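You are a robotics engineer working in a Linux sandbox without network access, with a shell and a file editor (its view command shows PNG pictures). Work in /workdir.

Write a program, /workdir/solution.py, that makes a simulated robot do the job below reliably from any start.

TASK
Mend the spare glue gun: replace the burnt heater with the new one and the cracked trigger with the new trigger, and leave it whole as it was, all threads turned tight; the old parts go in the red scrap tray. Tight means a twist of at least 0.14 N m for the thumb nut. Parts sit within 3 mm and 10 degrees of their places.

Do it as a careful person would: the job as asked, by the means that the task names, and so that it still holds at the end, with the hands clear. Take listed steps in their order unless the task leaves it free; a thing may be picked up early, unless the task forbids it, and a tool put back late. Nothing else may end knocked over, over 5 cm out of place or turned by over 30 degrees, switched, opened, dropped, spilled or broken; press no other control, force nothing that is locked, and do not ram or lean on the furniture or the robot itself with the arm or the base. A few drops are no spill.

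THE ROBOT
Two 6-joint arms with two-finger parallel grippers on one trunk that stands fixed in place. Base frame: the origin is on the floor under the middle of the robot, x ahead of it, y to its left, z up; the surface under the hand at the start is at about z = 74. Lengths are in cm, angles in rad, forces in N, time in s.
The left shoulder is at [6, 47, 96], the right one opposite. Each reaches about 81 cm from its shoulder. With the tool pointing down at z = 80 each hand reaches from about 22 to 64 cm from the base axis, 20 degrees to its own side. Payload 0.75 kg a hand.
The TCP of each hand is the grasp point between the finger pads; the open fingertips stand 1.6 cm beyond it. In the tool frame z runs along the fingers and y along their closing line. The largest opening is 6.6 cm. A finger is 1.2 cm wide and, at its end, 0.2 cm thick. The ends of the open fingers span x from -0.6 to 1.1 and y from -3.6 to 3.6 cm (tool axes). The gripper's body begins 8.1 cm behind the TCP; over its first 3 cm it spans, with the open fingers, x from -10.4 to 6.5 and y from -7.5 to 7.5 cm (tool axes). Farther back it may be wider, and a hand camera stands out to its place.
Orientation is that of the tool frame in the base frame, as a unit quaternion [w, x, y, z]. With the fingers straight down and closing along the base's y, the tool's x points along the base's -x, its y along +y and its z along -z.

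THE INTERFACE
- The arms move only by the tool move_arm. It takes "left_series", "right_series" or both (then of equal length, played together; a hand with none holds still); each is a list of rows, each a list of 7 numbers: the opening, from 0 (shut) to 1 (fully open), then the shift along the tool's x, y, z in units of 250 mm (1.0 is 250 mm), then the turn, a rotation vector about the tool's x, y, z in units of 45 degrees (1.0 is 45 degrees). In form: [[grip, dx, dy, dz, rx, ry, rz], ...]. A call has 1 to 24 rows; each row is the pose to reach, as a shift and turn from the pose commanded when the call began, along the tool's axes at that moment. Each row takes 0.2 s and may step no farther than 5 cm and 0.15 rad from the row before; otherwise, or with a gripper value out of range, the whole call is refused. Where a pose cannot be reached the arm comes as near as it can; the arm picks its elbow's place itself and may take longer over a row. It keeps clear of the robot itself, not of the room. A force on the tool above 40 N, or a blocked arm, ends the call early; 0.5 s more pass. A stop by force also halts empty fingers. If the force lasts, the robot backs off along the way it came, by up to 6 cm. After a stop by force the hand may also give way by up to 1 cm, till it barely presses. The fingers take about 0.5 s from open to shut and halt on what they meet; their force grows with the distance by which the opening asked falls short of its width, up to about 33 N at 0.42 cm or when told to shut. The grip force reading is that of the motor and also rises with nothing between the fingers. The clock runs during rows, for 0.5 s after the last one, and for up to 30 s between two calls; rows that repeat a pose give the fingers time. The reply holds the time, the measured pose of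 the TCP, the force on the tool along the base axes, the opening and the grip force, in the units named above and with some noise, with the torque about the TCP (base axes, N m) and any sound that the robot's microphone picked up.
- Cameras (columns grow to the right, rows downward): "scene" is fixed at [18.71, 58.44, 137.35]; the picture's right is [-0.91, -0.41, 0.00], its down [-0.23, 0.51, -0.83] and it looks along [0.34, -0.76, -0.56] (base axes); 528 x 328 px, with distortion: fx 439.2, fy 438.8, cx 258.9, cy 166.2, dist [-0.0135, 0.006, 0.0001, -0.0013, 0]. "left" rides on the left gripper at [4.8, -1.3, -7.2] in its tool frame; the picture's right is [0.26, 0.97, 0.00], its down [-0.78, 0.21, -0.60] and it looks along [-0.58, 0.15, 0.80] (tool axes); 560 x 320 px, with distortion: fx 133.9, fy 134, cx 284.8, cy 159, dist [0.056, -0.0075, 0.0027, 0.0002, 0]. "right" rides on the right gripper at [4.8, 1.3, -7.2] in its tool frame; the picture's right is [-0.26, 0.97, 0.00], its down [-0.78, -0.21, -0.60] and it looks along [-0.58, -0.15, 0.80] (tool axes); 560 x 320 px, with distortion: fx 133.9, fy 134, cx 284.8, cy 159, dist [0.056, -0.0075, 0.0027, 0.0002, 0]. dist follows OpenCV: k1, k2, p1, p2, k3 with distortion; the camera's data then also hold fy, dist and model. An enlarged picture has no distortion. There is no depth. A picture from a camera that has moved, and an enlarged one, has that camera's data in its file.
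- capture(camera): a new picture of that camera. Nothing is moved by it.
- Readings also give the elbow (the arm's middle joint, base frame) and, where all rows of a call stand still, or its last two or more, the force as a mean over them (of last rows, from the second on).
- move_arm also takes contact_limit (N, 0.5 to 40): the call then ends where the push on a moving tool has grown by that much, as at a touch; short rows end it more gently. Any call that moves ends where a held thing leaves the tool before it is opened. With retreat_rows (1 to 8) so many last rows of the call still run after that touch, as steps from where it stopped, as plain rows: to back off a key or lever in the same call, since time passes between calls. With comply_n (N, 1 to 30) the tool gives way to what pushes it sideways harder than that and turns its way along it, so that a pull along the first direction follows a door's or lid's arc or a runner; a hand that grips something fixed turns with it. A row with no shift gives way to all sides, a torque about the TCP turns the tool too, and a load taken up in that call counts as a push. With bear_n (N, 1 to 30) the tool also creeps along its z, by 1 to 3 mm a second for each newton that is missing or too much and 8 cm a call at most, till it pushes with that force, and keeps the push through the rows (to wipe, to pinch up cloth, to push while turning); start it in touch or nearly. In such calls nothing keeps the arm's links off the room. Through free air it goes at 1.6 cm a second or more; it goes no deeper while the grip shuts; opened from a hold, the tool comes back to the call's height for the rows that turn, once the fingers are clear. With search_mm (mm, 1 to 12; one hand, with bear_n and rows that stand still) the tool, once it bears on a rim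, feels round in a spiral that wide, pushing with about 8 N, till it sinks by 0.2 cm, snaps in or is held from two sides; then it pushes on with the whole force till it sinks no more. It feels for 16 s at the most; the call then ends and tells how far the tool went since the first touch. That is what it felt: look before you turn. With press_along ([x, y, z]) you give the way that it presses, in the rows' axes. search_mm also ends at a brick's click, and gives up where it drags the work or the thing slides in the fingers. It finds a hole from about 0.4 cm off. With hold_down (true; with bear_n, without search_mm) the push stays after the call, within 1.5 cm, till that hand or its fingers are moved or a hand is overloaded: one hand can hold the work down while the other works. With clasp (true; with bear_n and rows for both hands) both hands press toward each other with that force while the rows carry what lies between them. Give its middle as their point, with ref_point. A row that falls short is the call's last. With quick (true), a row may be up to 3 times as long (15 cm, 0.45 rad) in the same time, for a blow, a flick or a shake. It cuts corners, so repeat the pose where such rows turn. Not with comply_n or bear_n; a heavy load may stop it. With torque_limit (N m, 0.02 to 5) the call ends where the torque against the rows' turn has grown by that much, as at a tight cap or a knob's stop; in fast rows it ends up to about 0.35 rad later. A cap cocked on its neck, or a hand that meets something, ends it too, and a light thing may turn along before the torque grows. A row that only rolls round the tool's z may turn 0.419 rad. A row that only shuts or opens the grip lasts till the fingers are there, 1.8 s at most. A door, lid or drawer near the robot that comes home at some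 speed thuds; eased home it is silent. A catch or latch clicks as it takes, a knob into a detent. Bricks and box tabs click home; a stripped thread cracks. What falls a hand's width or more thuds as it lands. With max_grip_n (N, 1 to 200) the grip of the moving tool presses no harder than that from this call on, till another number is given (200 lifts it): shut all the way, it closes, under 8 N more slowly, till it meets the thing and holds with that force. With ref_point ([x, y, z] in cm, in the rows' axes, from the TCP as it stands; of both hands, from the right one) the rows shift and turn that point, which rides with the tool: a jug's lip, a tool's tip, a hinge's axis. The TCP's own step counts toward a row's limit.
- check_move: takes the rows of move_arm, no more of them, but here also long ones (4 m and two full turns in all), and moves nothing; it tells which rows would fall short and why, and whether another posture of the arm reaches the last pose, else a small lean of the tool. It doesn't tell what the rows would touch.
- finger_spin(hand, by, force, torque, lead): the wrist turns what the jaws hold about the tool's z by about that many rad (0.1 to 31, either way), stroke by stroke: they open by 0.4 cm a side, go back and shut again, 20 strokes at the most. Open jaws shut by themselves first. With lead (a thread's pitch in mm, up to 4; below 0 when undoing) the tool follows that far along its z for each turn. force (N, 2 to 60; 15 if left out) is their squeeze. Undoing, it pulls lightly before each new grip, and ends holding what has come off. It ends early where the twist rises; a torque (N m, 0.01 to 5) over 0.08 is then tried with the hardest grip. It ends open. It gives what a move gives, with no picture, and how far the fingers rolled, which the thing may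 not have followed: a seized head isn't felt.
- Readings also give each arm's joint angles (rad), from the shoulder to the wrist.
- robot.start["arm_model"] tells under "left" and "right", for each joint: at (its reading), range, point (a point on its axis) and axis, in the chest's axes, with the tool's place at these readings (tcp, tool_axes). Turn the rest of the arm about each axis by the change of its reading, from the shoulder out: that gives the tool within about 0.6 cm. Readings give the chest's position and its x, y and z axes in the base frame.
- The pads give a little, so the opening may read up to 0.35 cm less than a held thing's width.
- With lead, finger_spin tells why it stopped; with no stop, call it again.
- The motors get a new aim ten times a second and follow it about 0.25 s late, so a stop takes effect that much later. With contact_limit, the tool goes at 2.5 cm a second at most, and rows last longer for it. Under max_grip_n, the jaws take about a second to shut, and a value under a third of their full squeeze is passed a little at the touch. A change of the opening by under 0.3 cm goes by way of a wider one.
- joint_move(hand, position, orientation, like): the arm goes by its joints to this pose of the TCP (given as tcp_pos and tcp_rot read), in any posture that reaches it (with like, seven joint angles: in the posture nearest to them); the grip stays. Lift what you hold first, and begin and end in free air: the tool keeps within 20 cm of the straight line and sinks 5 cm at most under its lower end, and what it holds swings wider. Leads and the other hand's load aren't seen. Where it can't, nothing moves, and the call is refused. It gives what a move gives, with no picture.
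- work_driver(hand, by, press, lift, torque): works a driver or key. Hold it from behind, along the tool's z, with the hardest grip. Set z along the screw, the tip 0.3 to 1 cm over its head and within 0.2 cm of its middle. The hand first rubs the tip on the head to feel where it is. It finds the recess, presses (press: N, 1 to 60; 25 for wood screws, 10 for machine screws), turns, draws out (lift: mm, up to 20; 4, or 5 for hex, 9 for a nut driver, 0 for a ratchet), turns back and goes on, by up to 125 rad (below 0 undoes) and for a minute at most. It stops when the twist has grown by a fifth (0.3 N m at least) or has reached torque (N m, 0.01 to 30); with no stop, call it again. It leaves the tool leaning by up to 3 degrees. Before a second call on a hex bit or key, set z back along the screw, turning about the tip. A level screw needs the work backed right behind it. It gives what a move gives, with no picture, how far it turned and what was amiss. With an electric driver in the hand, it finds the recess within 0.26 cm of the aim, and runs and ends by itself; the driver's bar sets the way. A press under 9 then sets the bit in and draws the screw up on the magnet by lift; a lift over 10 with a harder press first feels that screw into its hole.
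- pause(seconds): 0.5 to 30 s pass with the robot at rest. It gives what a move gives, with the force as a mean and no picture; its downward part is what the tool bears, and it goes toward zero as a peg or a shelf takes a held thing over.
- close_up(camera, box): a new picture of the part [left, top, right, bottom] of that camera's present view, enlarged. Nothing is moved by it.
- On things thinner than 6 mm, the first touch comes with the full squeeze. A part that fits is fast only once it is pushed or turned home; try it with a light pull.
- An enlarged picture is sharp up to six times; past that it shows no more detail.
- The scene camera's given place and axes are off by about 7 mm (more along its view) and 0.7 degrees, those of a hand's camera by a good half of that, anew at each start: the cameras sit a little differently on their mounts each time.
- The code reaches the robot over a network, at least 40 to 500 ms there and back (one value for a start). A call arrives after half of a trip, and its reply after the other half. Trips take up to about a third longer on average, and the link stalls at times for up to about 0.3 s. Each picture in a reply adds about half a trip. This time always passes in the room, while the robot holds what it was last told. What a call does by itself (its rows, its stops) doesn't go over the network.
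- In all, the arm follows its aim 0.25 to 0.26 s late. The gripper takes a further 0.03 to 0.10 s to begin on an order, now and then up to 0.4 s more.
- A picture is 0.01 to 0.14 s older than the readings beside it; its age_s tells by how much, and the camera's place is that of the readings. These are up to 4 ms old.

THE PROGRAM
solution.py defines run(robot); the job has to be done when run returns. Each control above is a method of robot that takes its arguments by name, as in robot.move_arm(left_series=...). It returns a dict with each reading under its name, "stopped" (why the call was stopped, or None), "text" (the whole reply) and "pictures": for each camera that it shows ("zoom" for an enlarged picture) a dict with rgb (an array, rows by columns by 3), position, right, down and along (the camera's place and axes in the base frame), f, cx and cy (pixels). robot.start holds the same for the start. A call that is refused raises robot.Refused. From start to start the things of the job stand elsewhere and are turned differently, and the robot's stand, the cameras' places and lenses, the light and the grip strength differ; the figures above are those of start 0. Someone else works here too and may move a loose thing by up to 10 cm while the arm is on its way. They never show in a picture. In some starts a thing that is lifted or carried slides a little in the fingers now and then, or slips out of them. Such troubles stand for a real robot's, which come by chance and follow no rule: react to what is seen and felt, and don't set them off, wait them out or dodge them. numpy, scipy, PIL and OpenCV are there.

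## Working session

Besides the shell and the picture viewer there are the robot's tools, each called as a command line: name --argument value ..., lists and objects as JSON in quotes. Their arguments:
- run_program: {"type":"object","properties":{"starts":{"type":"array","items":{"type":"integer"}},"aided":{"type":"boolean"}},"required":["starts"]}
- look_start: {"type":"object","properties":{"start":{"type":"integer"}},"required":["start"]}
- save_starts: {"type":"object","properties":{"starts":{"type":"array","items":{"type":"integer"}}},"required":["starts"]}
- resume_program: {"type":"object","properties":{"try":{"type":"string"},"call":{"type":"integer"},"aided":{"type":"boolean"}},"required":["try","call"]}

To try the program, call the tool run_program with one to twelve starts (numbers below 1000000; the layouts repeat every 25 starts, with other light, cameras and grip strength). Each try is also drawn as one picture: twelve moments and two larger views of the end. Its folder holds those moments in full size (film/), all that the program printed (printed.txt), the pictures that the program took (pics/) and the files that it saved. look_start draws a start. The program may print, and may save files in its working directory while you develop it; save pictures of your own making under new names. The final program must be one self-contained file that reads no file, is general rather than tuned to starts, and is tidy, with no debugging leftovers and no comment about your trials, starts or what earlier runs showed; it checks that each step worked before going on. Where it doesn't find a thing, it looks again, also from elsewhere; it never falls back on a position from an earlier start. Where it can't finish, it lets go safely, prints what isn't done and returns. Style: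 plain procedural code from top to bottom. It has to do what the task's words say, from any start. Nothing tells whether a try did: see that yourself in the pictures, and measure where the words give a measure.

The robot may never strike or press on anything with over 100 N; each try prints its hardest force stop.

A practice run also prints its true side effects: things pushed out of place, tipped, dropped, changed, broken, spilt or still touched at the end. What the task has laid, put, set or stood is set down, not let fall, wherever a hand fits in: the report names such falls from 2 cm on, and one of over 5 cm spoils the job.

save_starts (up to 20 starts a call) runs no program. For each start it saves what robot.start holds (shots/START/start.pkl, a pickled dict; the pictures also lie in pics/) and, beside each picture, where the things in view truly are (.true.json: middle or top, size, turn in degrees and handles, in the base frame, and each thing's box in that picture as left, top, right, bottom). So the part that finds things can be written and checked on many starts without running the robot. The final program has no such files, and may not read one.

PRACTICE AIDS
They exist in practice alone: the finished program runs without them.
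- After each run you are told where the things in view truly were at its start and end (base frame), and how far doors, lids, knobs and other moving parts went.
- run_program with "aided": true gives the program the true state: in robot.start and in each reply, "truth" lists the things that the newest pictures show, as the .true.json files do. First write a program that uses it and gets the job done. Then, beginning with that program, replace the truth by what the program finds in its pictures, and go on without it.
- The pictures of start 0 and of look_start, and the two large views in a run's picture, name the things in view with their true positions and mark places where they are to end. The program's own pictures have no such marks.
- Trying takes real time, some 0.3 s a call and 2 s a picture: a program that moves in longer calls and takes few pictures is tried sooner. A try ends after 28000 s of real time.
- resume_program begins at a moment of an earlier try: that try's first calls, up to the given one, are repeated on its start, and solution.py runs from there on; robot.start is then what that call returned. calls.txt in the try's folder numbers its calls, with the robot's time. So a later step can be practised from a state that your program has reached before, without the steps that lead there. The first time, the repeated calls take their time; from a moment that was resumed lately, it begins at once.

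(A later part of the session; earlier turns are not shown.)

```bash
cd /workdir; cat src/d_arm.py src/h_job.py
```

```text
# ---------------------------------------------------------------- arms

JOINTS = [0, 1, 3, 4, 5, 6]
FULL_OPENING = 6.64
DOWN = np.diag([-1.0, 1.0, -1.0])
# Friction: by how much each joint's aim must lead it (rad) to turn it down and up its range, and the least turn worth asking for.
LEAD = np.array([[-0.0027, -0.042, -0.012, -0.003, -0.0055, -0.004], [0.0027, -0.0075, 0.001, 0.003, 0.002, 0.004]])
LEAST_TURN = np.array([0.0005, 0.001, 0.0025, 0.0015, 0.0015, 0.004])
# The upward force that a hand reads when it has come down on something.
TOUCH = 4.5


class Trouble(Exception):
    """A step that could not be done."""


class Setback(Exception):
    """A try that went wrong and may be repeated."""


def square(axes):
    u, _, v = np.linalg.svd(np.array(axes, float).T)
    return u @ v


def new_hand(robot, name):
    """All that is known of one hand. Its joints and its pose are the readings, corrected by what the pictures show."""
    model, chest = robot.start["arm_model"][name], pose(robot.start["chest position"], square(robot.start["chest axes"]))
    hand = {"robot": robot, "name": name, "side": 1 if name == "left" else -1, "drift": np.zeros(6), "grip": 1.0, "sent grip": 1.0,
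            "zero": np.array(model["at"])[JOINTS], "range": np.array(model["range"])[JOINTS],
            "axes": unit(np.array(model["axis"])[JOINTS]) @ chest[:3, :3].T, "points": apply(chest, np.array(model["point"])[JOINTS]),
            "home": chest @ pose(model["tcp"], square(model["tool_axes"])), "way": np.zeros(6),
            "offsets": np.zeros(6), "base": np.eye(4), "trued": False, "resting": False, "holds": None}
    note(hand, robot.start)
    hand["aim"] = hand["read"]
    hand["lens"] = robot.start["pictures"][name]
    hand["mount"] = inv(hand["read"]) @ pose(hand["lens"]["position"], square([hand["lens"][axis] for axis in ("right", "down", "along")]))
    return hand


def locate(hand, read):
    q = inverse(hand, hand["base"] @ read, hand["angles"])
    hand["read"], hand["joints"] = read, (hand["angles"] if q is None else q) + hand["offsets"]
    hand["at"] = forward(hand, hand["joints"])[0]


def note(hand, reply):
    name = hand["name"]
    w, x, y, z = reply[name + "_tcp_rot"]
    hand["angles"] = np.array(reply[name + "_joint angles"])[JOINTS]
    hand["opening"], hand["push"] = reply[name + "_opening"], reply[name + "_contact_force"][2]
    locate(hand, pose(reply[name + "_tcp_pos"], Rotation.from_quat([x, y, z, w]).as_matrix()))
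    if reply["stopped"]:
        hand["aim"] = hand["read"]
    thing = hand["holds"]
    if thing:
        thing["pose"] = hand["at"] @ thing["held"]
        if hand["opening"] < 0.55 * thing["width"] or "left the tool" in (reply["stopped"] or ""):
            hand["holds"], thing["lost"] = None, True
            raise Setback("the %s slipped out of the fingers" % thing["name"])
    return reply


def forward(hand, q):
    """The tool's pose at these joint angles, and its rates of change with them."""
    M, lines = hand["base"], []
    for axis, point, turn in zip(hand["axes"], hand["points"], q - hand["zero"]):
        lines.append((M[:3, :3] @ axis, M[:3, :3] @ point + M[:3, 3]))
        M = M @ about(point, rot(axis * turn))
    M = M @ hand["home"]
    axes, points = np.array(lines).transpose(1, 0, 2)
    return M, np.c_[np.cross(axes, M[:3, 3] - points), axes].T


def ways(turns, share=1.0):
    return np.sign(turns) * (np.abs(turns) > share * LEAST_TURN)


def lead(hand, way):
    return hand["drift"] + LEAD.mean(0) + way * (LEAD[1] - LEAD[0]) / 2


def aim_for(hand, q, way):
    """The pose to command so that the joints, turning these ways (-1, 0 or 1), come to rest at q."""
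    return inv(hand["base"]) @ forward(hand, q - hand["offsets"] + lead(hand, way))[0]


def inverse(hand, target, q):
    """The joint angles near q that reach a pose, or None."""
    for _ in range(25):
        M, J = forward(hand, q)
        miss = np.r_[target[:3, 3] - M[:3, 3], rotvec(target[:3, :3] @ M[:3, :3].T)]
        if np.abs(miss).max() < 1e-4:
            return q
        step = np.linalg.lstsq(J, miss, rcond=None)[0]
        q = q + step * min(1.0, 0.6 / np.abs(step).max())
        q[2] = max(q[2], 0.25)
    return None


def turn_between(a, b, axis):
    """The turn about an axis that takes a toward b."""
    across = axis[[1, 2, 0]] * a[[2, 0, 1]] - axis[[2, 0, 1]] * a[[1, 2, 0]]
    return np.arctan2(across @ b, a @ b - (a @ axis) * (b @ axis))


def posture(hand, target):
    """The usual joint angles (elbow up, forearm unrolled) for a pose, or None where it is out of reach."""
    axes, (shoulder, elbow, wrist) = hand["axes"], hand["points"][[1, 2, 4]]
    change = inv(hand["base"]) @ target @ inv(hand["home"])
    upper, fore, reach = elbow - shoulder, wrist - elbow, apply(change, wrist) - shoulder
    bend = (reach @ reach - upper @ upper - fore @ fore) / (2 * norm(upper) * norm(fore))
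    if abs(bend) > 0.98:
        return None
    turns = np.zeros(6)
    turns[0] = turn_between(upper + fore, reach, axes[0])
    bent = turn_between(upper, fore, axes[2])
    turns[2] = np.sign(bent) * np.arccos(bend) - bent
    swing, bending = rot(axes[0] * turns[0]), rot(axes[2] * turns[2])
    turns[1] = turn_between(upper + bending @ fore, swing.T @ reach, axes[1])
    rest = (swing @ rot(axes[1] * turns[1]) @ bending).T @ change[:3, :3]
    bent = turn_between(axes[3], axes[5], axes[4])
    turns[4] = np.sign(bent) * np.arccos(np.clip(axes[3] @ rest @ axes[5], -1, 1)) - bent
    bending = rot(axes[4] * turns[4])
    turns[3] = turn_between(bending @ axes[5], rest @ axes[5], axes[3])
    turns[5] = turn_between(axes[4], (rot(axes[3] * turns[3]) @ bending).T @ rest @ axes[4], axes[5])
    return (hand["zero"] + turns + np.pi) % (2 * np.pi) - np.pi


def margin(hand, target):
    """How far (rad) the joints are from the ends of their useful ranges at a pose; below 0 if out of reach."""
    q = posture(hand, target)
    if q is None:
        return -1.0
    (low, high), q = hand["range"].T, q - hand["offsets"]
    return min((high - q).min() - 0.05, (q - low).min() - 0.05, (q[2] - 0.45) / 2, (q[4] - 0.3) / 2, 1.3 - abs(q[3]))


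def between(A, B, share):
    return pose(A[:3, 3] + share * (B[:3, 3] - A[:3, 3]), A[:3, :3] @ rot(share * rotvec(inv(A) @ B)))


def at_ease(hand):
    """The aim with which friction holds every joint where it is."""
    return aim_for(hand, hand["joints"], np.zeros(6))


def play(hand, aims, **options):
    """Sends a list of aims, one a row; a new opening comes first, with the arm at ease. Returns the last reply."""
    goals = [(hand["grip"], aim) for aim in aims]
    if hand["grip"] != hand["sent grip"] or not aims:
        goals = [(hand["sent grip"], at_ease(hand)), (hand["grip"], at_ease(hand))] + goals
    last, steps, hand["sent grip"] = hand["aim"], [], hand["grip"]
    for grip, aim in goals:
        D = inv(last) @ aim
        only_rolls = norm(D[:3, 3]) + norm(D[:2, 2]) < 1e-6
        count = int(max(norm(D[:3, 3]) / 4.8, norm(rotvec(D)) / (0.41 if only_rolls else 0.145))) + 1
        steps += [(grip, between(last, aim, (k + 1) / count)) for k in range(count)]
        last = aim
    for first in range(0, len(steps), 24):
        shifts = [(grip, inv(hand["aim"]) @ aim) for grip, aim in steps[first:first + 24]]
        rows = [[float(v) for v in (grip, *D[:3, 3] / 25, *rotvec(D) / (np.pi / 4))] for grip, D in shifts]
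        hand["aim"] = steps[first:first + 24][-1][1]
        reply = note(hand, hand["robot"].move_arm(**{hand["name"] + "_series": rows}, **options))
        if reply["stopped"]:
            break
    return reply


def follow(hand, poses, bearing_down=False, **options):
    """Moves the tool through poses, each joint's aim leading it by its friction. Bearing down, the shoulder never lifts."""
    path = [hand["joints"]]
    for M in poses:
        path.append(inverse(hand, M, path[-1]))
        if path[-1] is None:
            raise Setback("a place is out of the %s hand's reach" % hand["name"])
    aims = []
    for before, q in zip(path, path[1:]):
        way = ways(q - before, 1 / len(poses))
        way[1] = max(way[1], 0.5) if bearing_down else way[1]
        if not aims and way[1] != hand["way"][1]:
            aims.append(aim_for(hand, before, 0.8 * way))
        aims.append(aim_for(hand, q, way))
    reply = play(hand, aims + aims[-1:], **options)
    hand["way"] = way
    return reply


def move(hand, target, step=3.0, **options):
    """Moves the tool in a straight line to a pose."""
    D = inv(hand["at"]) @ target
    count = int(max(norm(D[:3, 3]) / step, norm(rotvec(D)) / 0.13)) + 1
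    return follow(hand, [between(hand["at"], target, (k + 1) / count) for k in range(count)], **options)


def learn(hand, before, aimed):
    """Corrects the leads by those that the joints show after a move through free air."""
    shown, way = aimed - hand["joints"], ways(hand["joints"] - before, 1.5)
    expected = np.where(way != 0, lead(hand, way), np.clip(shown, lead(hand, -1), lead(hand, 1)))
    hand["drift"] = np.clip(hand["drift"] + 0.5 * np.clip(shown - expected, -0.016, 0.016), -0.03, 0.03)


def aim_joints(hand, q, way, free):
    before, aimed, aim = hand["joints"], q + lead(hand, way), aim_for(hand, q, way)
    x, y, z, w = Rotation.from_matrix(aim[:3, :3]).as_quat()
    like = np.insert(aimed - hand["offsets"], 2, 0)
    hand["way"] = way
    try:
        reply = hand["robot"].joint_move(hand=hand["name"], position=aim[:3, 3].tolist(), orientation=[w, x, y, z], like=like.tolist())
    except hand["robot"].Refused:
        return play(hand, [aim, aim])
    hand["aim"] = aim
    note(hand, reply)
    if free and not reply["stopped"] and hand["push"] < TOUCH:
        learn(hand, before, aimed)
    return reply


def miss_of(hand, target):
    """How far the fingertips are beside, and above, where they would be with the tool at a pose."""
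    miss = apply(hand["at"], (0, 0, TIP)) - apply(target, (0, 0, TIP))
    return norm(miss[:2]), miss[2]


def check_arrival(hand, target, limit):
    """Where the hand has stayed far beside its goal, stops it from pushing on."""
    if miss_of(hand, target)[0] > limit:
        aim_joints(hand, hand["joints"], np.zeros(6), False)
        raise Setback("the %s hand didn't get where it was sent" % hand["name"])


def glide(hand, target, free=True, straight=False):
    """A short, exact move. A straight one first takes up the shoulder's friction; a free one teaches the leads."""
    goal = inverse(hand, target, hand["joints"])
    if goal is None:
        raise Setback("a place is out of the %s hand's reach" % hand["name"])
    way = ways(goal - hand["joints"])
    if straight and way[1] and way[1] != hand["way"][1]:
        aim_joints(hand, hand["joints"], 0.7 * way * (np.arange(6) == 1), False)
    reply = aim_joints(hand, goal, way, free)
    check_arrival(hand, target, 1.8)
    return reply


def settle(hand, target, beside, above, tries):
    """Glides until the readings show a pose within these limits. Returns whether they do."""
    for attempt in range(tries + 1):
        miss = miss_of(hand, target)
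        if miss[0] < beside and abs(miss[1]) < above and norm(rotvec(inv(hand["at"]) @ target)) < 0.012 + 0.1 * beside:
            return True
        if attempt == tries or (attempt and hand["push"] > 2 * TOUCH):
            return False
        glide(hand, target)


def lowest(hand, M):
    """The height of the lowest point of the fingertips and of what they hold, with the tool at M."""
    tips = level(rect(-0.2, 0.9, -hand["opening"] / 2, hand["opening"] / 2), TIP)
    points = np.vstack([tips, apply(hand["holds"]["held"], hand["holds"]["dots"])]) if hand["holds"] else tips
    return apply(M, points)[:, 2].min()


def at_height(hand, M, height):
    """The pose M, raised if need be so that nothing of the hand or its load is below a height."""
    return raised(M, max(0.0, height - lowest(hand, M)))


def travel(hand, target):
    """Goes to a pose through free air, the joints turning evenly and the lowest point rising or sinking evenly."""
    goal = posture(hand, target)
    goal = None if goal is None else inverse(hand, target, goal)
    if goal is None:
        raise Setback("a place is out of the %s hand's reach" % hand["name"])
    start, aims, hand["drift"] = hand["joints"].copy(), [], 0.5 * hand["drift"]
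    heights = lowest(hand, hand["at"]), lowest(hand, target)
    roll = np.degrees(goal[5] - start[5] - goal[0] + start[0])
    if abs(roll) > 30 and abs(start[5] + np.radians(roll)) < 3.0 and tilt_of(hand["at"]) > (178 if hand["holds"] else 168):
        count = int(abs(roll) / 23) + 1
        sense = np.sign(hand["axes"][5] @ hand["home"][:3, 2])
        aims = [at_ease(hand) @ flat(yaw=sense * roll * (k + 1) / count) for k in range(count)]
        start[5] += np.radians(roll)
    D = inv(forward(hand, start)[0]) @ target
    count = int(max(norm(D[:3, 3]) / 4.0, norm(rotvec(D)) / 0.125, abs(goal[5] - start[5]) / 0.3)) + 1
    before = start
    for share in np.arange(1, count + 1) / count:
        q = start + (goal - start) * share
        M = forward(hand, q)[0]
        even = inverse(hand, raised(M, heights[0] + share * (heights[1] - heights[0]) - lowest(hand, M)), q)
        q = q if even is None else even
        way, before = ways(q - before, 1 / count), q
        aims.append(aim_for(hand, q, way))
    reply = play(hand, aims + aims[-1:])
    hand["way"] = way
    if reply["stopped"]:
        raise Setback("the %s hand was stopped on its way" % hand["name"])
    check_arrival(hand, target, 3.5)


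def ask_opening(hand, width):
    """The fingers go to this opening before the next move."""
    hand["grip"] = float(np.clip(width / FULL_OPENING, 0, 1))
    if hand["grip"] != hand["sent grip"]:
        hand["way"] = np.zeros(6)


def set_opening(hand, width, **options):
    ask_opening(hand, width)
    return play(hand, [], **options)


def tool_down(yaw, lean=0.0, toward=0.0):
    """The tool's axes, pointing down with the camera on the side opposite to yaw, and leaning in a direction (degrees)."""
    a = np.radians(toward)
    return rot(np.radians(lean) * np.array([np.sin(a), -np.cos(a), 0])) @ rot([0, 0, np.radians(yaw)]) @ DOWN


def distance(hand, point):
    return norm(np.asarray(point)[:2] - hand["points"][1, :2])


def bearing(hand, point):
    d = np.asarray(point)[:2] - hand["points"][1, :2]
    return np.degrees(np.arctan2(d[1], d[0]))


# ---------------------------------------------------------------- hand cameras

def finger_triangles(opening):
    return np.vstack([moved(FINGER_BULK, pose((0, s * opening / 2, 0), np.diag([1, s, 1.0])))["tris"] for s in (1, -1)])


def placed(hand, pic):
    """Adds to a picture of a hand camera where the tool, the camera and the fingers are."""
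    pic["tool"], pic["pose"] = hand["at"], hand["at"] @ hand["mount"]
    pic["fingers"] = apply(inv(hand["mount"]), finger_triangles(hand["opening"]))
    return pic


def close_view(hand, points):
    """An enlarged picture that just holds these points."""
    height, width = hand["lens"]["rgb"].shape[:2]
    uv = pixels(hand["lens"], apply(inv(hand["at"] @ hand["mount"]), points))
    low, high = np.clip(uv.min(0), 0, (width, height)), np.clip(uv.max(0), 0, (width, height))
    half = np.array([width, height]) / 2 * np.clip(((high - low) / (width, height)).max(), 1 / 6, 0.7)
    middle = np.clip((low + high) / 2, half, (width, height) - half)
    box = [int(round(v)) for v in (*(middle - half), *(middle + half))]
    return placed(hand, hand["robot"].close_up(camera=hand["name"], box=box)["pictures"]["zoom"])


def around(point, radius):
    return np.asarray(point) + radius * np.vstack([np.eye(3), -np.eye(3)])


def find_mount(hand):
    """Finds where the camera truly sits, from the open fingers in its picture."""
    pair = join(*[moved(FINGER, pose((0, s * hand["opening"] / 2, 0), np.diag([1, s, 1.0]))) for s in (1, -1)])
    pic = close_view(hand, apply(hand["at"], [(x, y, z) for x in (-1.5, 1.5) for y in (-4.6, 4.6) for z in (0, 2.4)]))
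    pic["fingers"] = pic["fingers"][:0]
    tries = [fit([pic], pair, pic["tool"] @ pose((0, 0, z)), (0.6, 0.6, 0.6, 0.3, 0.3, 0.3), span=1.2, reach=16) for z in (-0.3, 0.4, 1.1)]
    tool, score = max(tries, key=lambda t: t[1])
    if score > 0.55:
        hand["mount"] = inv(tool) @ pic["pose"]
    return score > 0.55


def true_up(hand, views, guess, height):
    """Finds the joints' offsets and the camera's place from views (joint angles, pose in the camera's axes) of a level thing near a height.

    Returns the thing's pose and how far the views still disagree (cm)."""
    def misses(x):
        thing, mount = inv(flat(*x[12:])), nudged(np.eye(4), x[6:12]) @ hand["mount"]
        gaps = [thing @ forward(hand, q + x[:6])[0] @ mount @ seen for q, seen in views]
        gaps = [np.r_[D[:3, 3] / 0.04, rotvec(D) / 0.003] for D in gaps]
        return np.r_[np.concatenate(gaps), x[:6] / [0.002, 0.05, 0.05, 0.05, 0.05, 0.05], x[6:12] / [0.05, 0.03, 0.15, 0.005, 0.005, 0.005],
                     (x[14] - height) / 0.15]

    result = least_squares(misses, np.r_[np.zeros(12), guess[:3, 3], yaw_of(guess)], x_scale="jac", loss="soft_l1", f_scale=2.0)
    hand["offsets"] = hand["offsets"] + result.x[:6]
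    hand["mount"] = nudged(np.eye(4), result.x[6:12]) @ hand["mount"]
    locate(hand, hand["read"])
    return flat(*result.x[12:]), 0.04 * np.sqrt(np.mean(result.fun[:6 * len(views)] ** 2))
# ---------------------------------------------------------------- the job

def new_job(robot):
    job = {"hands": [new_hand(robot, "left"), new_hand(robot, "right")], "things": [], "overviews": {}, "blocked": [],
           "floor": BENCH + BOARD, "squeeze": 15}
    job["gun"] = new_thing(job, "glue gun", "body")
    return job


def seats_for(job, thing, seat):
    return [(0, job["gun"], seat @ flat(yaw=turn)) for turn in thing["turns"]]


def park(job, thing):
    near = apply(job["gun"]["pose"], (-4, -12, 0) if thing["kind"] == "cover" else (10, 2, 0))
    bring(job, thing, lambda: on_board(job, thing, near))


def scrap(job, thing, tray):
    def places():
        if tray["lost"]:
            find(job, tray)
        inside = free_places(job, thing, tray, TRAY_ROOM, 0.7, thing["pose"][:3, 3], 0.7)
        return sorted([(cost * 0.2 - 0.6 * norm(middle_of(thing, seat)[:2]), anchor, seat) for cost, anchor, seat in inside], key=lambda place: place[0])

    bring(job, thing, places)


def link_seat(job, trigger, feeder):
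    """The link's pose in the gun, with its eyes on the pins of the trigger and the feeder as they stand."""
    a, b = apply(inv(job["gun"]["pose"]), [apply(trigger["pose"], (*TRIGGER_PIN, 1.8)), apply(feeder["pose"], (0, 0, 1.8))])
    return flat(*(a + b)[:2] / 2, SEATS["link"][2, 3], np.degrees(np.arctan2(*(b - a)[1::-1])))


def free_hands(job):
    """Opens and lifts the hands that are at work and hold nothing."""
    for hand in job["hands"]:
        if not hand["resting"] and hand["holds"] is None:
            if hand["sent grip"] == 0:
                open_up(hand, job, max(hand["opening"], 1.0))
            rise(hand, job)


def repeat(step, job, *things):
    """Does a step, beginning it anew after a setback."""
    for _ in range(TRIES):
        try:
            return step(job, *things)
        except Setback as setback:
            print("Again:", setback)
            last = setback
            free_hands(job)
    raise Trouble(str(last))


def put_in(job, thing):
    bring(job, thing, lambda: seats_for(job, thing, SEATS[thing["kind"]]))


def take_off(job, nut):
    if on_stud(job, nut):
        undo(job, nut)
    park(job, nut)


def put_link(job, link, trigger, feeder):
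    for hand in job["hands"]:
        if not hand["resting"] and hand["holds"] is None:
            see_thing(hand, job, feeder)
    bring(job, link, lambda: seats_for(job, link, link_seat(job, trigger, feeder)))


def stand_back(job):
    """Sets down what a hand still holds and takes both hands out of the way."""
    for hand in job["hands"]:
        if hand["holds"]:
            try:
                park(job, hand["holds"])
            except Trouble:
                if hand["holds"]:
                    move(hand, raised(hand["at"], job["floor"] - lowest(hand, hand["at"])), contact_limit=6)
                    hand["holds"] = None
    free_hands(job)
    for hand in job["hands"]:
        rest(hand, job)


def steps_for(job):
    """The things of the job, and what is to be done with them once the gun is found."""
    gun = job["gun"]
    cover, link, feeder = [new_thing(job, name, name, gun) for name in ("cover", "link", "feeder")]
    old_heater = new_thing(job, "burnt heater", "heater", gun, colour="dark", spot=(-0.5, 0, 1.6), area=13)
    old_trigger = new_thing(job, "cracked trigger", "trigger", gun, colour=None)
    nuts = [new_thing(job, name, "nut", gun, flat(*stud, NUT_TIGHT), stud=stud, left=THREAD) for name, stud in zip(("upper nut", "lower nut"), STUDS)]
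    tray, heater, trigger = new_thing(job, "scrap tray", "tray"), new_thing(job, "new heater", "heater"), new_thing(job, "new trigger", "trigger")
    return [*[("find", find, thing) for thing in (tray, heater, trigger)],
            *[("take off", take_off, nut) for nut in nuts],
            ("take off", park, cover), ("take off", park, link),
            ("scrap", scrap, old_heater, tray), ("scrap", scrap, old_trigger, tray),
            ("put in", put_in, heater), ("put in", put_in, trigger),
            ("put back", put_link, link, trigger, feeder), ("put back", put_in, cover),
            *[("do up", do_up, nut) for nut in nuts]]


def run(robot):
    job = new_job(robot)
    steps = [("find", find, job["gun"]), ("mend", None, job["gun"])]
    try:
        repeat(find, job, job["gun"])
        steps = steps_for(job)
        while steps:
            repeat(steps[0][1], job, *steps[0][2:])
            steps.pop(0)
            dev_step(job, steps)  # DEV
    except (Trouble, Setback, robot.Refused) as trouble:
        print("Stopped: %s." % trouble)
    try:
        stand_back(job)
    except (Trouble, Setback, robot.Refused) as trouble:
        print("The hands aren't clear: %s." % trouble)
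    print("Not done: " + ", ".join("%s the %s" % (verb, thing["name"]) for verb, _, thing, *_ in steps) if steps else "The glue gun is mended.")
```

```bash
cd /workdir; cat src/e_see.py src/c_shapes.py; cat tools/dev.py
```

```text
# ---------------------------------------------------------------- things and where they are

# Colours, as ranges of red, blue and light against the bench's beige (logarithms).
COLOURS = {"green": ((-9, -0.35), (-9, 9), (-1.3, 9)), "red": ((0.4, 9), (-0.3, 9), (-9, 9)), "orange": ((0.22, 0.9), (-9, -0.13), (-9, 9)),
           "brass": ((-0.15, 0.3), (-9, -0.2), (-9, 9)), "dark": ((-0.3, 0.35), (-0.2, 9), (-9, -0.5))}
SEEN = 0.45
# Tilts (degrees): up to the first a thing is taken to lie level; past the second it is laid flat before use.
LEVEL, ASKEW = 9, 15
ANYHOW = (0.5, 0.5, 0.5, 10, 10, 10)


def new_thing(job, name, kind, on=None, seat=None, **more):
    """A thing of the job. One that is on another moves with it; one without a pose has not been found yet."""
    thing = {"turns": (0,), "rolls": (0,), **KINDS[kind], "name": name, "kind": kind, "on": on, "lost": on is None, **more}
    thing["pose"] = None if on is None else on["pose"] @ (SEATS[kind] if seat is None else seat)
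    thing["dots"] = dots_on(thing["shape"], 0.35)
    job["things"].append(thing)
    return thing


def middle_of(thing, M=None):
    return apply(thing["pose"] if M is None else M, (thing["dots"].min(0) + thing["dots"].max(0)) / 2)


def levelled(thing, M):
    return flat(*middle_of(thing, M), yaw_of(M)) @ pose(-middle_of(thing, np.eye(4)))


def shift(job, thing, M):
    for other in job["things"]:
        if other["on"] is thing:
            other["pose"] = M @ inv(thing["pose"]) @ other["pose"]
    thing["pose"] = M


def known(job, *but):
    return [thing for thing in job["things"] if not thing["lost"] and not any(thing is other for other in but)]


def outside_of(job, thing):
    """The shape that a thing shows, and the things near it that may hide it. The gun's body shows together with its cover."""
    lids = [other for other in known(job) if other["on"] is thing and other["kind"] == "cover"]
    shape = join(thing["shape"], *[moved(lid["shape"], inv(thing["pose"]) @ lid["pose"]) for lid in lids])
    near = [other for other in known(job, thing, *lids) if thing["pose"] is not None and norm(middle_of(other) - middle_of(thing)) < 16]
    return shape, [(other["shape"], other["pose"]) for other in near]


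def refit(job, pics, thing, spread, span=0.0, turn=0.0, reach=9):
    """Corrects a thing's pose by the pictures, if they show it. Returns how well they do."""
    shape, others = outside_of(job, thing)
    M, score = fit(pics, shape, thing["pose"], spread, span, turn, others, reach)
    if score > SEEN:
        shift(job, thing, M)
    return score


def hues(pic):
    if "hues" not in pic:
        r, g, b = np.moveaxis(np.log(cv2.GaussianBlur(pic["rgb"].astype(np.float32), (0, 0), 1.0) + 4), 2, 0)
        values = np.dstack([r - g, b - g, g])
        beige = (g > np.percentile(g, 40)) & (r - g > -0.1) & (r - g < 0.45) & (b - g < 0)
        pic["hues"] = values - np.median(values[beige] if beige.any() else values[0], axis=0)
    return pic["hues"]


def coloured(pic, colour):
    """Which pixels have a colour, the fingers aside."""
    low, high = np.array(COLOURS[colour]).T
    mask = ((hues(pic) > low) & (hues(pic) < high)).all(2).astype(np.uint8)
    for corners in np.clip(pixels(pic, pic["fingers"]), -4000, 4000).astype(np.int32):
        cv2.fillConvexPoly(mask, corners, 0)
    return cv2.morphologyEx(mask, cv2.MORPH_OPEN, np.ones((3, 3), np.uint8))


def on_plane(pic, uv, height):
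    rays = np.c_[(uv - (pic["cx"], pic["cy"])) / pic["f"], np.ones(len(uv))] @ pic["pose"][:3, :3].T
    return pic["pose"][:3, 3] + rays * (height - pic["pose"][2, 3]) / np.minimum(rays[:, 2:], -0.2)


def over(thing, point, spare=0.0):
    """Whether a point lies over the gun's body or its cover."""
    return cv2.pointPolygonTest(OUTLINE.astype(np.float32), apply(inv(thing["pose"]), point)[:2].tolist(), True) > -spare


def on_ground(job, pic, uv, thing):
    """Where pixels that show a thing lie, be it on the cover, on the board or on the bench beside the board."""
    for cover in known(job, thing):
        if cover["kind"] == "cover" and thing["area"] < 50:
            points = on_plane(pic, uv, cover["pose"][2, 3] + 1.6 + thing["spot"][2])
            if over(cover, points.mean(0)):
                return points
    points = on_plane(pic, uv, job["floor"] + thing["spot"][2])
    if job["gun"]["lost"] or (np.abs(apply(inv(job["gun"]["pose"]), points.mean(0)) - BOARD_MIDDLE)[:2] < BOARD_HALF).all():
        return points
    return on_plane(pic, uv, job["floor"] - BOARD + thing["spot"][2])


def patches(job, pic, thing):
    """The middles of the patches of a thing's colour and size in a picture, likeliest first."""
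    if not thing["colour"]:
        return []
    labels, found = cv2.connectedComponents(coloured(pic, thing["colour"]))[1], []
    for label in np.flatnonzero(np.bincount(labels.ravel())[1:] > 30) + 1:
        points = on_ground(job, pic, np.argwhere(labels == label)[:, ::-1], thing)
        depth = apply(inv(pic["pose"]), points)[:, 2]
        areas = depth ** 3 / pic["f"] ** 2 / (pic["pose"][2, 3] - points[:, 2])
        size = np.log(areas.sum() / thing["area"])
        if -1.0 < size < 1.0:
            found.append((abs(size), np.average(points, 0, areas)))
    return [point for _, point in sorted(found, key=lambda patch: patch[0])[:3]]


def in_view(pic, thing, M):
    """The share of a thing that lies in the picture and not behind the fingers."""
    points = apply(inv(pic["pose"]) @ M, thing["dots"][::len(thing["dots"]) // 100 + 1])
    return (in_picture(pic, pixels(pic, points)) & ~hidden(points, pic["fingers"])).mean()


def search(job, pic, thing, points, slopes=(np.zeros(3),)):
    """The pose that suits a picture best, with the thing's spot near one of the points, turned anyhow and sloping in one of these ways."""
    shape = GUN if thing["kind"] == "body" else thing["shape"]
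    blockers, tries = blockers_in(pic, []), []
    span = 2.0 if thing["area"] > 50 else 1.2
    for point in points:
        for slope in slopes:
            for yaw in range(0, 360 // len(thing["turns"]), 24):
                M = flat(*point, yaw) @ pose(R=rot(np.radians(slope))) @ pose(-np.array(thing["spot"]))
                tries.append(rough_fit(pic, shape, M, span, 12, blockers, 70))
    spread = ANYHOW if len(slopes) > 1 else (0.5, 0.5, 0.8, 2, 2, 5)
    tries = [fit([pic], shape, M, spread, reach=14) for M, _ in sorted(tries, key=lambda t: -t[1])[:2 + len(slopes)]]
    return max([(M, score * in_view(pic, thing, M) ** 0.5) for M, score in tries], key=lambda t: t[1], default=(None, 0.0))


# ---------------------------------------------------------------- looking with the hands

CARRY = 4.8
LOOKOUTS = [(42, -4), (38, -26), (54, -24), (54, -4), (30, -8), (44, -42), (36, 14), (52, 16), (62, -38), (28, -38), (40, 32)]
SLOPES = [np.zeros(3)] + [25 * heading(a) for a in (0, 90, 180, 270)]
ON_EDGE = [np.array([0, 90, 0]), np.array([0, -90, 0]), np.array([90, 0, 0])]


def rise(hand, job, height=CARRY + 0.6):
    """Lifts the hand, with its load, straight up to a height over the board."""
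    lift = job["floor"] + height - lowest(hand, hand["at"])
    if lift > 3:
        move(hand, raised(hand["at"], lift))
    elif lift > 0.25:
        glide(hand, raised(hand["at"], lift), straight=True)


def rest(hand, job):
    """Takes a hand out of the way, to its own side."""
    if not hand["resting"]:
        rise(hand, job, 9)
        travel(hand, pose((36, 42 * hand["side"], job["floor"] + 25), tool_down(0)))
        hand["resting"] = True


def take_turn(hand, job):
    """Makes room for one hand to work. At its first turn it learns where it truly is."""
    for other in job["hands"]:
        if other is not hand:
            rest(other, job)
    hand["resting"] = False
    if not hand["trued"] and not job["gun"]["lost"]:
        study_gun(hand, job)


def hand_for(job, point):
    """The hand to look at a place with: one that is at work, if it gets near."""
    return min(job["hands"], key=lambda hand: max(distance(hand, point), 62) + 3 * hand["resting"] + 4 * (not hand["trued"]) + 0.1 * hand["side"])


def view_from_above(hand, job, point, height, radius, turn=0.0):
    """Takes the open hand over a place and returns a picture of it."""
    way, far = bearing(hand, point), distance(hand, point)
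    tool = pose((*(np.asarray(point)[:2] + heading(way)[:2] * min(1.8, 63 - far)), job["floor"] + height),
                tool_down(way + turn, np.clip(2 * (far - 53), 0, 22), way))
    for _ in range(15):
        if margin(hand, tool) < 0:
            tool = pose(-heading(way)) @ tool
    rise(hand, job)
    if hand["holds"] is None:
        ask_opening(hand, FULL_OPENING)
    travel(hand, tool)
    return close_view(hand, level(ring(radius, *point[:2], n=8), job["floor"] + 1))


def study_gun(hand, job):
    """Looks at the gun from several sides and corrects the hand's readings by what it sees."""
    gun, views = job["gun"], []
    G, shape = gun["pose"], outside_of(job, gun)[0]
    way = bearing(hand, G[:3, 3])
    middle = G[:3, 3] + heading(way) * min(0, 55 - distance(hand, G[:3, 3]))
    rise(hand, job)
    ask_opening(hand, FULL_OPENING)
    for out, up, yaw, lean in ((0, 14, 0, 0), (0, 14, 120, 0), (4, 10, 50, 20), (4, 10, -50, 20), (0, 14, -120, 0), (0, 9, 0, 0)):
        target = pose(middle + out * heading(way) + (0, 0, up), tool_down(way + yaw, lean, way))
        if margin(hand, target) < 0:
            continue
        travel(hand, target)
        if not views and not find_mount(hand):
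            continue
        pic = close_view(hand, apply(G, level(OUTLINE, 2)))
        seen = fit([pic], shape, G, (1, 1, 1, 3, 3, 3), 2.0 if views else 3.5, 6, reach=14)[0]
        seen, score = fit([pic], shape, seen, (1, 1, 1, 3, 3, 3), 0.4, 1)
        if score > 0.55:
            G = seen
            views.append((hand["joints"], inv(pic["pose"]) @ seen))
    if len(views) < 3:
        raise Setback("the %s camera doesn't show the gun well" % hand["name"])
    G, spread = true_up(hand, views, G, job["floor"])
    print("   trued", ps(G), round(spread, 3), len(views))  # DEV
    if any(other["trued"] for other in job["hands"]):
        hand["base"] = gun["pose"] @ inv(G)
        locate(hand, hand["read"])
    else:
        shift(job, gun, G)
        job["floor"] = G[2, 3]
    hand["trued"] = True


def taken(job, thing, point):
    """Whether a small thing that is known lies at a point."""
    return any(other["kind"] in ("nut", "heater") and norm((apply(other["pose"], other["dots"]) - point)[:, :2], axis=1).min() < 0.4
               for other in known(job, thing) if other["on"] is None)


def spot_in(job, pic, thing, point, radius):
    """The pose of a thing near a point that suits a picture best, and how well."""
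    points = [p for p in patches(job, pic, thing) if norm((p - point)[:2]) < radius and not taken(job, thing, p)]
    if not thing["colour"]:
        points = [point + (x, y, 0) for x in (-2.4, 0, 2.4) for y in (-2.4, 0, 2.4)]
    elif thing["kind"] == "cover":
        points.append(point)
    best = search(job, pic, thing, points)
    if best[1] < 0.62 and "grip" in thing:
        best = max(best, search(job, pic, thing, points, SLOPES + ON_EDGE * (thing["area"] < 50)), key=lambda t: t[1])
    return best


def inspect(job, thing, point):
    """Looks for a thing near a point, closely and from two sides. Returns whether it is there."""
    hand, big = hand_for(job, point), thing["area"] > 50
    height, radius = (15, 11) if big else (8.5, 6.5)
    take_turn(hand, job)
    first = view_from_above(hand, job, point, height, radius, -30)
    M, score = spot_in(job, first, thing, point, radius)
    if score < 0.35:
        return False
    shape = GUN if thing["kind"] == "body" else thing["shape"]
    second = view_from_above(hand, job, middle_of(thing, M), height, radius, 30)
    if hand["trued"]:
        guesses = [M, spot_in(job, second, thing, apply(M, thing["spot"]), radius / 2)[0]]
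        M, score = max([fit([second, first], shape, guess, ANYHOW, reach=14) for guess in guesses if guess is not None], key=lambda t: t[1])
    else:
        M, score = fit([second], shape, M, ANYHOW, 2.0, 5, reach=14)
    print("   inspect", thing["name"], ps(M), round(tilt_of(M)), round(score, 2))  # DEV
    if score < SEEN:
        return False
    M = min([M @ about(middle_of(thing, np.eye(4)), rot([np.radians(roll), 0, 0])) for roll in thing["rolls"]], key=tilt_of)
    if tilt_of(M) < (3.5 if thing["kind"] == "cover" else LEVEL) or "grip" not in thing:
        M = levelled(thing, M)
    if thing["pose"] is None:
        thing["pose"] = M
    shift(job, thing, M)
    gun = job["gun"]
    thing["lost"], thing["on"] = False, gun if thing is not gun and over(gun, middle_of(thing)) else None
    return True


def find(job, thing):
    """Finds a thing: first where it was last, then from above that place and from the other lookouts."""
    places = [np.array([x, y, job["floor"]]) for x, y in LOOKOUTS]
    if thing["pose"] is not None:
        last = np.r_[apply(thing["pose"], thing["spot"])[:2], job["floor"] + thing["spot"][2]]
        if inspect(job, thing, last):
            return
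        places = [last] + sorted(places, key=lambda place: norm(place - last))
        job["overviews"].clear()
    for place in places:
        key = tuple(place[:2])
        if key not in job["overviews"]:
            hand = hand_for(job, place)
            take_turn(hand, job)
            job["overviews"][key] = view_from_above(hand, job, place, 18, 14)
        pic = job["overviews"][key]
        for point in patches(job, pic, thing):
            if not taken(job, thing, point) and search(job, pic, thing, [point])[1] > 0.3 and inspect(job, thing, point):
                return
    raise Trouble("the %s isn't to be seen" % thing["name"])
# ---------------------------------------------------------------- the things' shapes (cm)
# The gun's own axes: x toward its rear, y toward its top, z up from the board.

TIP = 1.6
PAD = 0.34
FINGER = loft(level([(-2.16, 0.55), (1.93, 0.55), (1.98, 2.51), (-2.16, 2.51)], -4.0), level(rect(-0.155, 0.835, 0, 0.18), TIP), skip=(0,))
FINGER_BULK = join(loft(level([(-2.26, 0.48), (2.02, 0.48), (2.07, 2.6), (-2.26, 2.6)], -4.0), level(rect(-0.21, 0.89, -0.05, 0.24), TIP + 0.05)),
                   moved(lathe([(0.85, 0.5), (0.85, 2.6)], 2.44, 4.75, n=12), pose(R=rot([-np.pi / 2, 0, 0]))))

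OUTLINE = np.array([(-7.99, 4.06), (-5.96, 2.85), (-1.92, 2.85), (-0.94, 1.13), (2.1, 1.12), (3.64, -6.47), (4.46, -7.17), (7.44, -6.77),
                    (7.96, -5.85), (6.1, 2.8), (6.85, 2.85), (7.25, 3.55), (7.25, 6.3), (6.44, 7.08), (-5.96, 7.05), (-7.99, 5.83)])
STUDS = np.array([(0.75, 6.15), (5.45, -4.45)])
STUD = lathe([(0.25, 1.3), (0.25, 3.65), (0.17, 3.8)], n=16, skip=(0, 1))
BODY = join(prism(OUTLINE, 0, 0.3, skip=(1,)), wall(OUTLINE[:4], 0.31, 1.3), wall(np.vstack([(1.72, 1.13), OUTLINE[4:]]), 0.31, 1.3),
            *[join(lathe([(0.5, 0.3), (0.5, 1.3)], *stud, n=16, skip=(0,)), moved(STUD, pose((*stud, 0)))) for stud in STUDS])
COVER = join(prism(OUTLINE, 0, 1.6, skip=(0,)), mark(rect(-5.8, -0.93, 4.04, 5.9), 1.61), *[mark(ring(0.32, *stud), 1.61) for stud in STUDS])
NUT = join(lathe([(0.99, 0.23), (0.978, 1.14)], n=32), mark(ring(0.906, n=32), 1.18), mark(ring(0.285), 1.15),
           bulk(lathe([(0.5, 0), (0.5, 0.23)], n=8)))
GUN = join(BODY, moved(COVER, pose((0, 0, 1.3))), *[moved(NUT, pose((*stud, 2.92))) for stud in STUDS])
FEEDER = prism(rect(-1.345, 1.345, -0.9, 0.9), 0, 1.32, skip=(0,))
LINK = join(prism(np.vstack([arc(0.65, 1.6, 0, -125, 125, 17), arc(0.65, -1.6, 0, 55, 305, 17)]), 0, 0.7),
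            mark(ring(0.29, 1.6), 0.7), mark(ring(0.29, -1.6), 0.7))
TRIGGER_PIN = (1.72, 0.29)
TRIGGER = join(prism(np.vstack([arc(0.86, 0, 0, 42, 338, 22), arc(0.45, *TRIGGER_PIN, -80, 100, 9)]), 0, 1.32), mark(ring(0.334), 1.32),
               prism([(0.795, -0.79), (-0.8, -0.8), (-1.29, -5.06), (-0.88, -5.43), (-0.02, -5.13)], 0, 1.23),
               lathe([(0.21, 1.32), (0.21, 1.77), (0.14, 2.0)], *TRIGGER_PIN, n=12, skip=(0, 1)))
HEATER_AXIS = pose((0, 0, 1.01), rot([0, np.pi / 2, 0]))
HEATER = join(prism(rect(-1.88, 1.88, -0.972, 0.972), 0.04, 1.98), moved(lathe([(0.7, 1.88), (0.7, 3.555)], skip=(0,)), HEATER_AXIS),
              moved(lathe([(0.155, -5.83), (0.5, -4.6), (0.5, -1.88)], skip=(1, 2)), HEATER_AXIS))
TRAY_RIM = np.vstack([(6.5, 0.02), arc(1, 5.5, 5.25, 0, 90, 4), arc(1, -5.5, 5.25, 90, 180, 4), arc(1, -5.5, -5.25, 180, 270, 4),
                      arc(1, 5.5, -5.25, 270, 360, 4), (6.5, 0)])
TRAY = join(wall(TRAY_RIM, 0.24, 2.5), bulk(prism(rect(-6, 6, -5.7, 5.7), 0, 0.4)))

# The bench's height and the board's, and the board's middle and half its size in the gun's axes.
BENCH, BOARD = 74.0, 1.2
BOARD_MIDDLE, BOARD_HALF = np.array([-0.8, -2.75, 0]), np.array([37.0, 16.0])

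# Flat room to put things down: its middle and half its size, in the gun's and in the tray's axes.
BOARD_ROOM = (BOARD_MIDDLE, BOARD_HALF - 1.5)
TRAY_ROOM = ((0, 0, 0.4), (5.4, 5.1))

# A kind of thing. colour and spot: what to look for, and where on it. turns, rolls: those about its z and x that leave it alike.
# grip: where the fingertips' middle goes, with the headings that the tool may take there and the width between the pads.
# entry: how far it has to be lifted to come clear of its seat in the gun.
KINDS = {
    "body": {"shape": BODY, "colour": "green", "spot": (1.7, 2.2, 2.9), "area": 100},
    "feeder": {"shape": FEEDER},
    "tray": {"shape": TRAY, "colour": "red", "spot": (0, 0, 1.5), "area": 160, "turns": (0, 180)},
    "cover": {"shape": COVER, "colour": "green", "spot": (1.7, 2.2, 1.6), "area": 90,
              "grip": (4.4, -0.5, 0.7), "headings": (101.5, -78.5), "width": 4.3, "entry": 2.55},
    "nut": {"shape": NUT, "colour": "brass", "spot": (0, 0, 0.9), "area": 3.5, "turns": range(0, 360, 30), "rolls": (0, 180),
            "grip": (0, 0, 0.35), "headings": range(0, 360, 30), "width": 2.0, "entry": 0.45},
    "link": {"shape": LINK, "colour": "dark", "spot": (0, 0, 0.6), "area": 5, "turns": (0, 180), "rolls": (0, 180),
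             "grip": (0, 0, 0.13), "headings": (0, 180), "width": 1.1, "entry": 0.55},
    "heater": {"shape": HEATER, "colour": "red", "spot": (2.7, 0, 1.2), "area": 2.4, "rolls": (0, 90, 180, 270),
               "grip": (-0.1, 0, 1.17), "headings": (0, 180), "width": 2.0, "entry": 1.0},
    "trigger": {"shape": TRIGGER, "colour": "orange", "spot": (0, -1.8, 1.1), "area": 10,
                "grip": (-0.25, -2.3, 0.5), "headings": (-99, 81), "width": 1.42, "entry": 1.5},
}

# Where the parts sit in the gun.
NUT_TIGHT, NUT_FREE = 2.92, 3.42
SEATS = {"cover": flat(z=1.3), "feeder": flat(4.2, 4.95, 0.33), "link": flat(3.2, 3.75, 1.82, 49), "heater": flat(-4.01, 4.96, 0.3),
         "trigger": flat(0.44, 2.25, 0.35)}
"""development harness: loads the sources, counts calls, logs pictures"""
import sys,pickle,glob,json,time,os
sys.path.insert(0,'/workdir/tools')
exec(open('/workdir/tools/ba.py').read())
for _f in sorted(glob.glob('/workdir/src/[c-y]_*.py')): exec(compile(open(_f).read(),_f,'exec'))
PICS=[]
_placed=placed
def placed(hand,pic):
    pic=_placed(hand,pic); pic['hand']=hand['name']; pic['opening']=hand['opening']; pic['n']=getattr(hand['robot'],'n',0); PICS.append(dict(pic)); return pic
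def dump(state=None):
    pickle.dump([{k:v for k,v in p.items() if k not in('tones','hues') and not isinstance(k,tuple)} for p in PICS],open('pics.pkl','wb'))
    if state is not None: pickle.dump(strip(state),open('state.pkl','wb'))
def strip(s):
    if isinstance(s,dict): return {k:strip(v) for k,v in s.items() if k not in('robot','tones')}
    if isinstance(s,(list,tuple)): return type(s)(strip(v) for v in s)
    return s
def brief(r):
    return ' | '.join(l for l in r['text'].split('\n') if not l.startswith(('left_','right_','chest')) and 'joints allow' not in l)
def ps(M): return f"{M[:3,3].round(2)} rv{np.degrees(rotvec(M)).round(1)}"
def lastrun(k=-1): return sorted(glob.glob('/workdir/runs/*'),key=lambda d:int(os.path.basename(d).split('_')[0]))[k]
def show(pic,items,scale=1,**kw):
    V=inv(pic['pose']); return draw(pic,[(s,V@M) for s,M in items],scale,[pic['fingers']],**kw)
class Proxy:
    def __init__(s,robot,base=0,loud=False): s._r=robot; s.n=base; s.start=robot.start; s.Refused=robot.Refused; s.loud=loud; s.clock=0; s.last=None
    def __getattr__(s,k):
        f=getattr(s._r,k)
        def g(**kw):
            s.n+=1
            t=time.time(); c=s.clock; r=f(**kw); s.clock=r.get('clock',s.clock); s.last=r
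            open('times.txt','a').write(f'{s.n} {k} sim {s.clock-c:.1f} real {time.time()-t:.1f} at {time.time()%10000:.0f} open {r.get("right_opening")}\n')
            if 'clock' in r:
                b=brief(r)
                b=' | '.join(x for x in b.split(' | ') if 'stops so far' not in x)
                if '|' in b or r['stopped']: print(f'   [{s.n}]',k,b,'STOP:' if r['stopped'] else '',r['stopped'] or '')
            return r
        return g
def ckpt(robot,name,state):
    pickle.dump(strip(state),open(f'ck_{name}.pkl','wb')); print(f'## checkpoint {name} at call {robot.n}, t={robot.clock}')
def restore(robot,run,name):
    st=pickle.load(open(glob.glob(f'/workdir/runs/{run}*/ck_{name}.pkl')[0],'rb'))
    for h in st['H'].values(): h.update(robot=robot,drift=np.zeros(6),push=0,way=np.zeros(6),resting=False,holds=None)
    return st
def job_clock(job): return getattr(job['hands'][0]['robot'],'clock',0)
def dv(job,thing): return ps(inv(job['gun']['pose'])@thing['pose'])
def truth_of(robot,names=None):
    T=[t for t in robot.last.get('truth',[]) if 'centre' in t]
    return ' '.join(f"{t['name'][-9:]}{t['centre']}/{t['yaw']:.0f}"+(f"/t{t['tilt']}" if t['tilt'] else '') for t in T if (names is None or any(n in t['name'] for n in names)) and 'board' not in t['name'] and 'leaflet' not in t['name'])
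def save(robot,name,job):
    hs=job['hands']; rb=hs[0]['robot']; ov=job['overviews']; job['overviews']={}
    for h in hs: h['robot']=None
    pickle.dump(job,open(f'ck_{name}.pkl','wb'))
    for h in hs: h['robot']=rb
    job['overviews']=ov
    print(f'## checkpoint {name} at call {robot.n}, t={robot.clock}')
def load(robot,run,name):
    job=pickle.load(open(glob.glob(f'/workdir/runs/{run}*/ck_{name}.pkl')[0],'rb'))
    for h in job['hands']: h['robot']=robot; h.setdefault('drift',np.zeros(6)); h.setdefault('push',0)
    for t in job['things']: t.update(KINDS[t['kind']],**({'colour':t['colour']} if 'colour' in t else {}))
    return job
def named(job,name): return [t for t in job['things'] if t['name']==name][0]
LOG=[]
_note=note
def note(hand,reply):
    if 'aim' not in hand: return _note(hand,reply)
    before=hand['joints']-hand['offsets']; aim=hand['aim']
    try: return _note(hand,reply)
    finally:
        q=hand['joints']-hand['offsets']; qa=inverse(hand,hand['base']@aim,q); n=hand['name']
        LOG.append(dict(n=getattr(hand['robot'],'n',0),hand=n,before=before,q=q,aim=qa,way=np.array(hand['way']),drift=hand['drift'].copy(),holds=hand['holds'] and hand['holds']['name'],who=sys._getframe(1).f_code.co_name,
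          force=reply[n+'_contact_force'],moment=reply[n+'_moment'],at=hand['at'],opening=hand['opening'],grip=reply[n+'_gripper_force'],clock=reply['clock']))
_dump=dump
def dump(state=None):
    _dump(state); pickle.dump(LOG,open('log.pkl','wb'))

def dev_step(job,steps):
    rb=job['hands'][0]['robot']; k=len(steps)
    job['steps']=[(v,f.__name__,*t) for v,f,*t in steps]
    save(rb,f'{k:02d}',job); del job['steps']
    print('   next:',steps[0][0] if steps else '',steps[0][2]['name'] if steps else '',truth_of(rb))
_run=run
def full(robot):
    robot=Proxy(robot,0)
    try: _run(robot)
    finally: dump()
def resume(robot,run,name,call,count=99):
    robot=Proxy(robot,call); job=load(robot,run,name)
    steps=[(v,globals()[f],*t) for v,f,*t in job.pop('steps')]
    for h in job['hands']:
        note(h,robot.start)
        if not h['resting']: glide(h,raised(h['at'],0.3))
    try:
        while steps and count:
            repeat(steps[0][1],job,*steps[0][2:]); steps.pop(0); dev_step(job,steps); count-=1
    except (Trouble,Setback) as e: print('TROUBLE',e)
    finally: dump()
def test_flat(robot):
    robot=Proxy(robot,0)
    try:
        job=new_job(robot); repeat(find,job,job['gun']); steps=steps_for(job)
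        for k in range(3): repeat(steps[0][1],job,*steps[0][2:]); steps.pop(0); dev_step(job,steps)
        for t in job['things']:
            if t['name'].startswith('new') and tilt_of(t['pose'])>ASKEW:
                lay_flat(job,t); find(job,t); print('after',ps(t['pose']),tilt_of(t['pose']))
                if tilt_of(t['pose'])>ASKEW: lay_flat(job,t); find(job,t); print('after',ps(t['pose']),tilt_of(t['pose']))
    except (Trouble,Setback) as e: print('TROUBLE',e)
    finally: dump()
```

```bash
cd /workdir; cat tools/vp.py | head -40; ls runs/038_start205; tail -40 runs/038_start205/printed.txt | cut -c1-260
```

```text
"""view logged pictures: vp.py run i j k ..."""
import sys
exec(open('/workdir/tools/dev.py').read())
def pics_of(run): return pickle.load(open(glob.glob(f'/workdir/runs/{run}/pics.pkl')[0],'rb'))
def sheet(ims,cols=2,name='view/a.png'):
    h=max(i.shape[0] for i in ims); w=max(i.shape[1] for i in ims)
    out=np.zeros((h*((len(ims)+cols-1)//cols),w*cols,3),'u1')
    for k,i in enumerate(ims): out[k//cols*h:k//cols*h+i.shape[0],k%cols*w:k%cols*w+i.shape[1]]=i
    cv2.imwrite('/workdir/'+name,out)
def plain(p,label=''):
    im=(255*(p['rgb'][:,:,::-1]/255.)**.7).astype('u1').copy(); cv2.putText(im,label,(4,16),0,.5,(255,255,255),1); return im
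if __name__=='__main__':
    P=pics_of(sys.argv[1])
    if len(sys.argv)==2:
        for k,p in enumerate(P): print(k,p['hand'],p['tool'][:3,3].round(1),p['opening'],round(p['f']))
    else: sheet([plain(P[int(k)],k) for k in sys.argv[2:]],2 if len(sys.argv)<7 else 3)
calls.txt
ck_09.pkl
ck_10.pkl
ck_11.pkl
ck_12.pkl
ck_13.pkl
ck_14.pkl
film
film.png
log.pkl
pics
pics.pkl
printed.txt
solution.py
times.txt
   gun [49.35 -5.6  75.15] rv[  0.    0.  -90.6] 0.72
   nut [ 44.85 -11.02  78.3 ] 3.137 0.67
   stroke [0.14 0.04] [0.04 0.02] 1.94 0.2 611.0
   left 962 1368
   gun [49.35 -5.63 75.14] rv[  0.    0.1 -90.7] 0.71
   nut [ 44.8  -11.06  78.33] 3.195 0.65
   stroke [ 0.19 -0.1 ] [ 0.21 -0.02] 1.82 -0.2 624.9
   left 663 1106
   gun [49.3  -5.69 75.14] rv[ -0.    0.1 -90.9] 0.7
   nut [ 44.75 -11.1   78.42] 3.27 0.64
   stroke [ 0.11 -0.2 ] [ 0.04 -0.13] 1.85 1.6 639.6
   left 363 766
   gun [49.3  -5.67 75.15] rv[  0.    0.1 -90.5] 0.72
   nut [ 44.78 -11.11  78.5 ] 3.333 0.66
   stroke [0.02 0.  ] [0.09 0.12] 1.94 -0.4 656.2
   left 63 482
   gun [49.33 -5.71 75.14] rv[  0.    0.1 -90.3] 0.73
   nut [ 44.83 -11.17  78.53] 3.391 0.67
   stroke [0.17 0.12] [0.1  0.23] 1.82 -0.2 669.5
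   left -236 224
   gun [49.32 -5.74 75.17] rv[ -0.   -0.  -90.8] 0.99
   risen -0.13 of [0.05 0.45] [0.98, 0.98]
   risen -0.07 of [0.07 0.81] [0.97, 0.96]
  plan lower nut right [ 44.77 -11.16  81.55] rv[-178.6  -20.    -0.2] [ 50.25 -26.95  75.17] rv[ -0.   -0.  -60.8] True 679.3
   load [ 0.1  -0.11 -0.02] rv[0.  0.  0.2] 0.6 loose [-0.18  0.06  0.1 ] rv[ 0.2 -0.2  0. ] 0.64
   lower [-0.12 -0.11 -0.16] ([-0.0, 0.04, 0.17], 1.0) ([0.09, 0.11, 0.01], 6.7)
   see lower nut [21.05  1.27 -0.07] rv[-0.  -0.1 37.1] 0.68 level [-0.   -0.02 -0.04] 0.68 loose [ 0.   -0.03 -0.04] rv[-0.4 -0.4 -0.1] 0.69
## checkpoint 10 at call 248, t=718.9
   next: take off cover 
  plan cover right [ 48.42 -10.19  78.77] rv[179.2  16.7   0. ] [36.74  3.26 75.17] rv[ -0.   -0.  -60.8] True 718.9
   gun [49.33 -5.68 75.35] rv[  0.1  -0.  -90.5] 0.82
   see cover [0.  0.  1.3] rv[ 0.1  0.  -0. ] 0.84 level [-0.    0.   -0.01] 0.85 loose [-0.    0.01 -0.03] rv[ 0.4 -0.1 -0. ] 0.85
   gripped cover 4.25 [ 0.08 -0.05 -0.03] [ 0.07 -0.06 -0.06] [ 0.72  0.95  0.95 -0.01  1.24 -2.62]
   load [-0.13 -0.09 -0.07] rv[-0.7 -0.1 -0.4] 0.71 loose [-0.09 -0.17  0.15] rv[-0.1  0.2  0.5] 0.81
   lower [-0.   -0.05 -0.01] ([-0.1, -0.06, 0.04], 1.6) ([-0.02, 0.13, -0.23], 2.3) ([0.02, 0.15, -0.23], 9.1)
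   see cover [ -8.97 -12.72  -0.24] rv[ 0. -0. 30.] 0.83 level [-0.    0.   -0.03] 0.85 loose [-0.    0.01 -0.04] rv[ 0.4 -0.1 -0. ] 0.85
## checkpoint 09 at call 278, t=785.5
   next: take off link 
Stopped: no hand gets a grip on the link.
Not done: take off the link, scrap the burnt heater, scrap the cracked trigger, put in the new heater, put in the new trigger, put back the link, put back the cover, do up the upper nut, do up the lower nut
```

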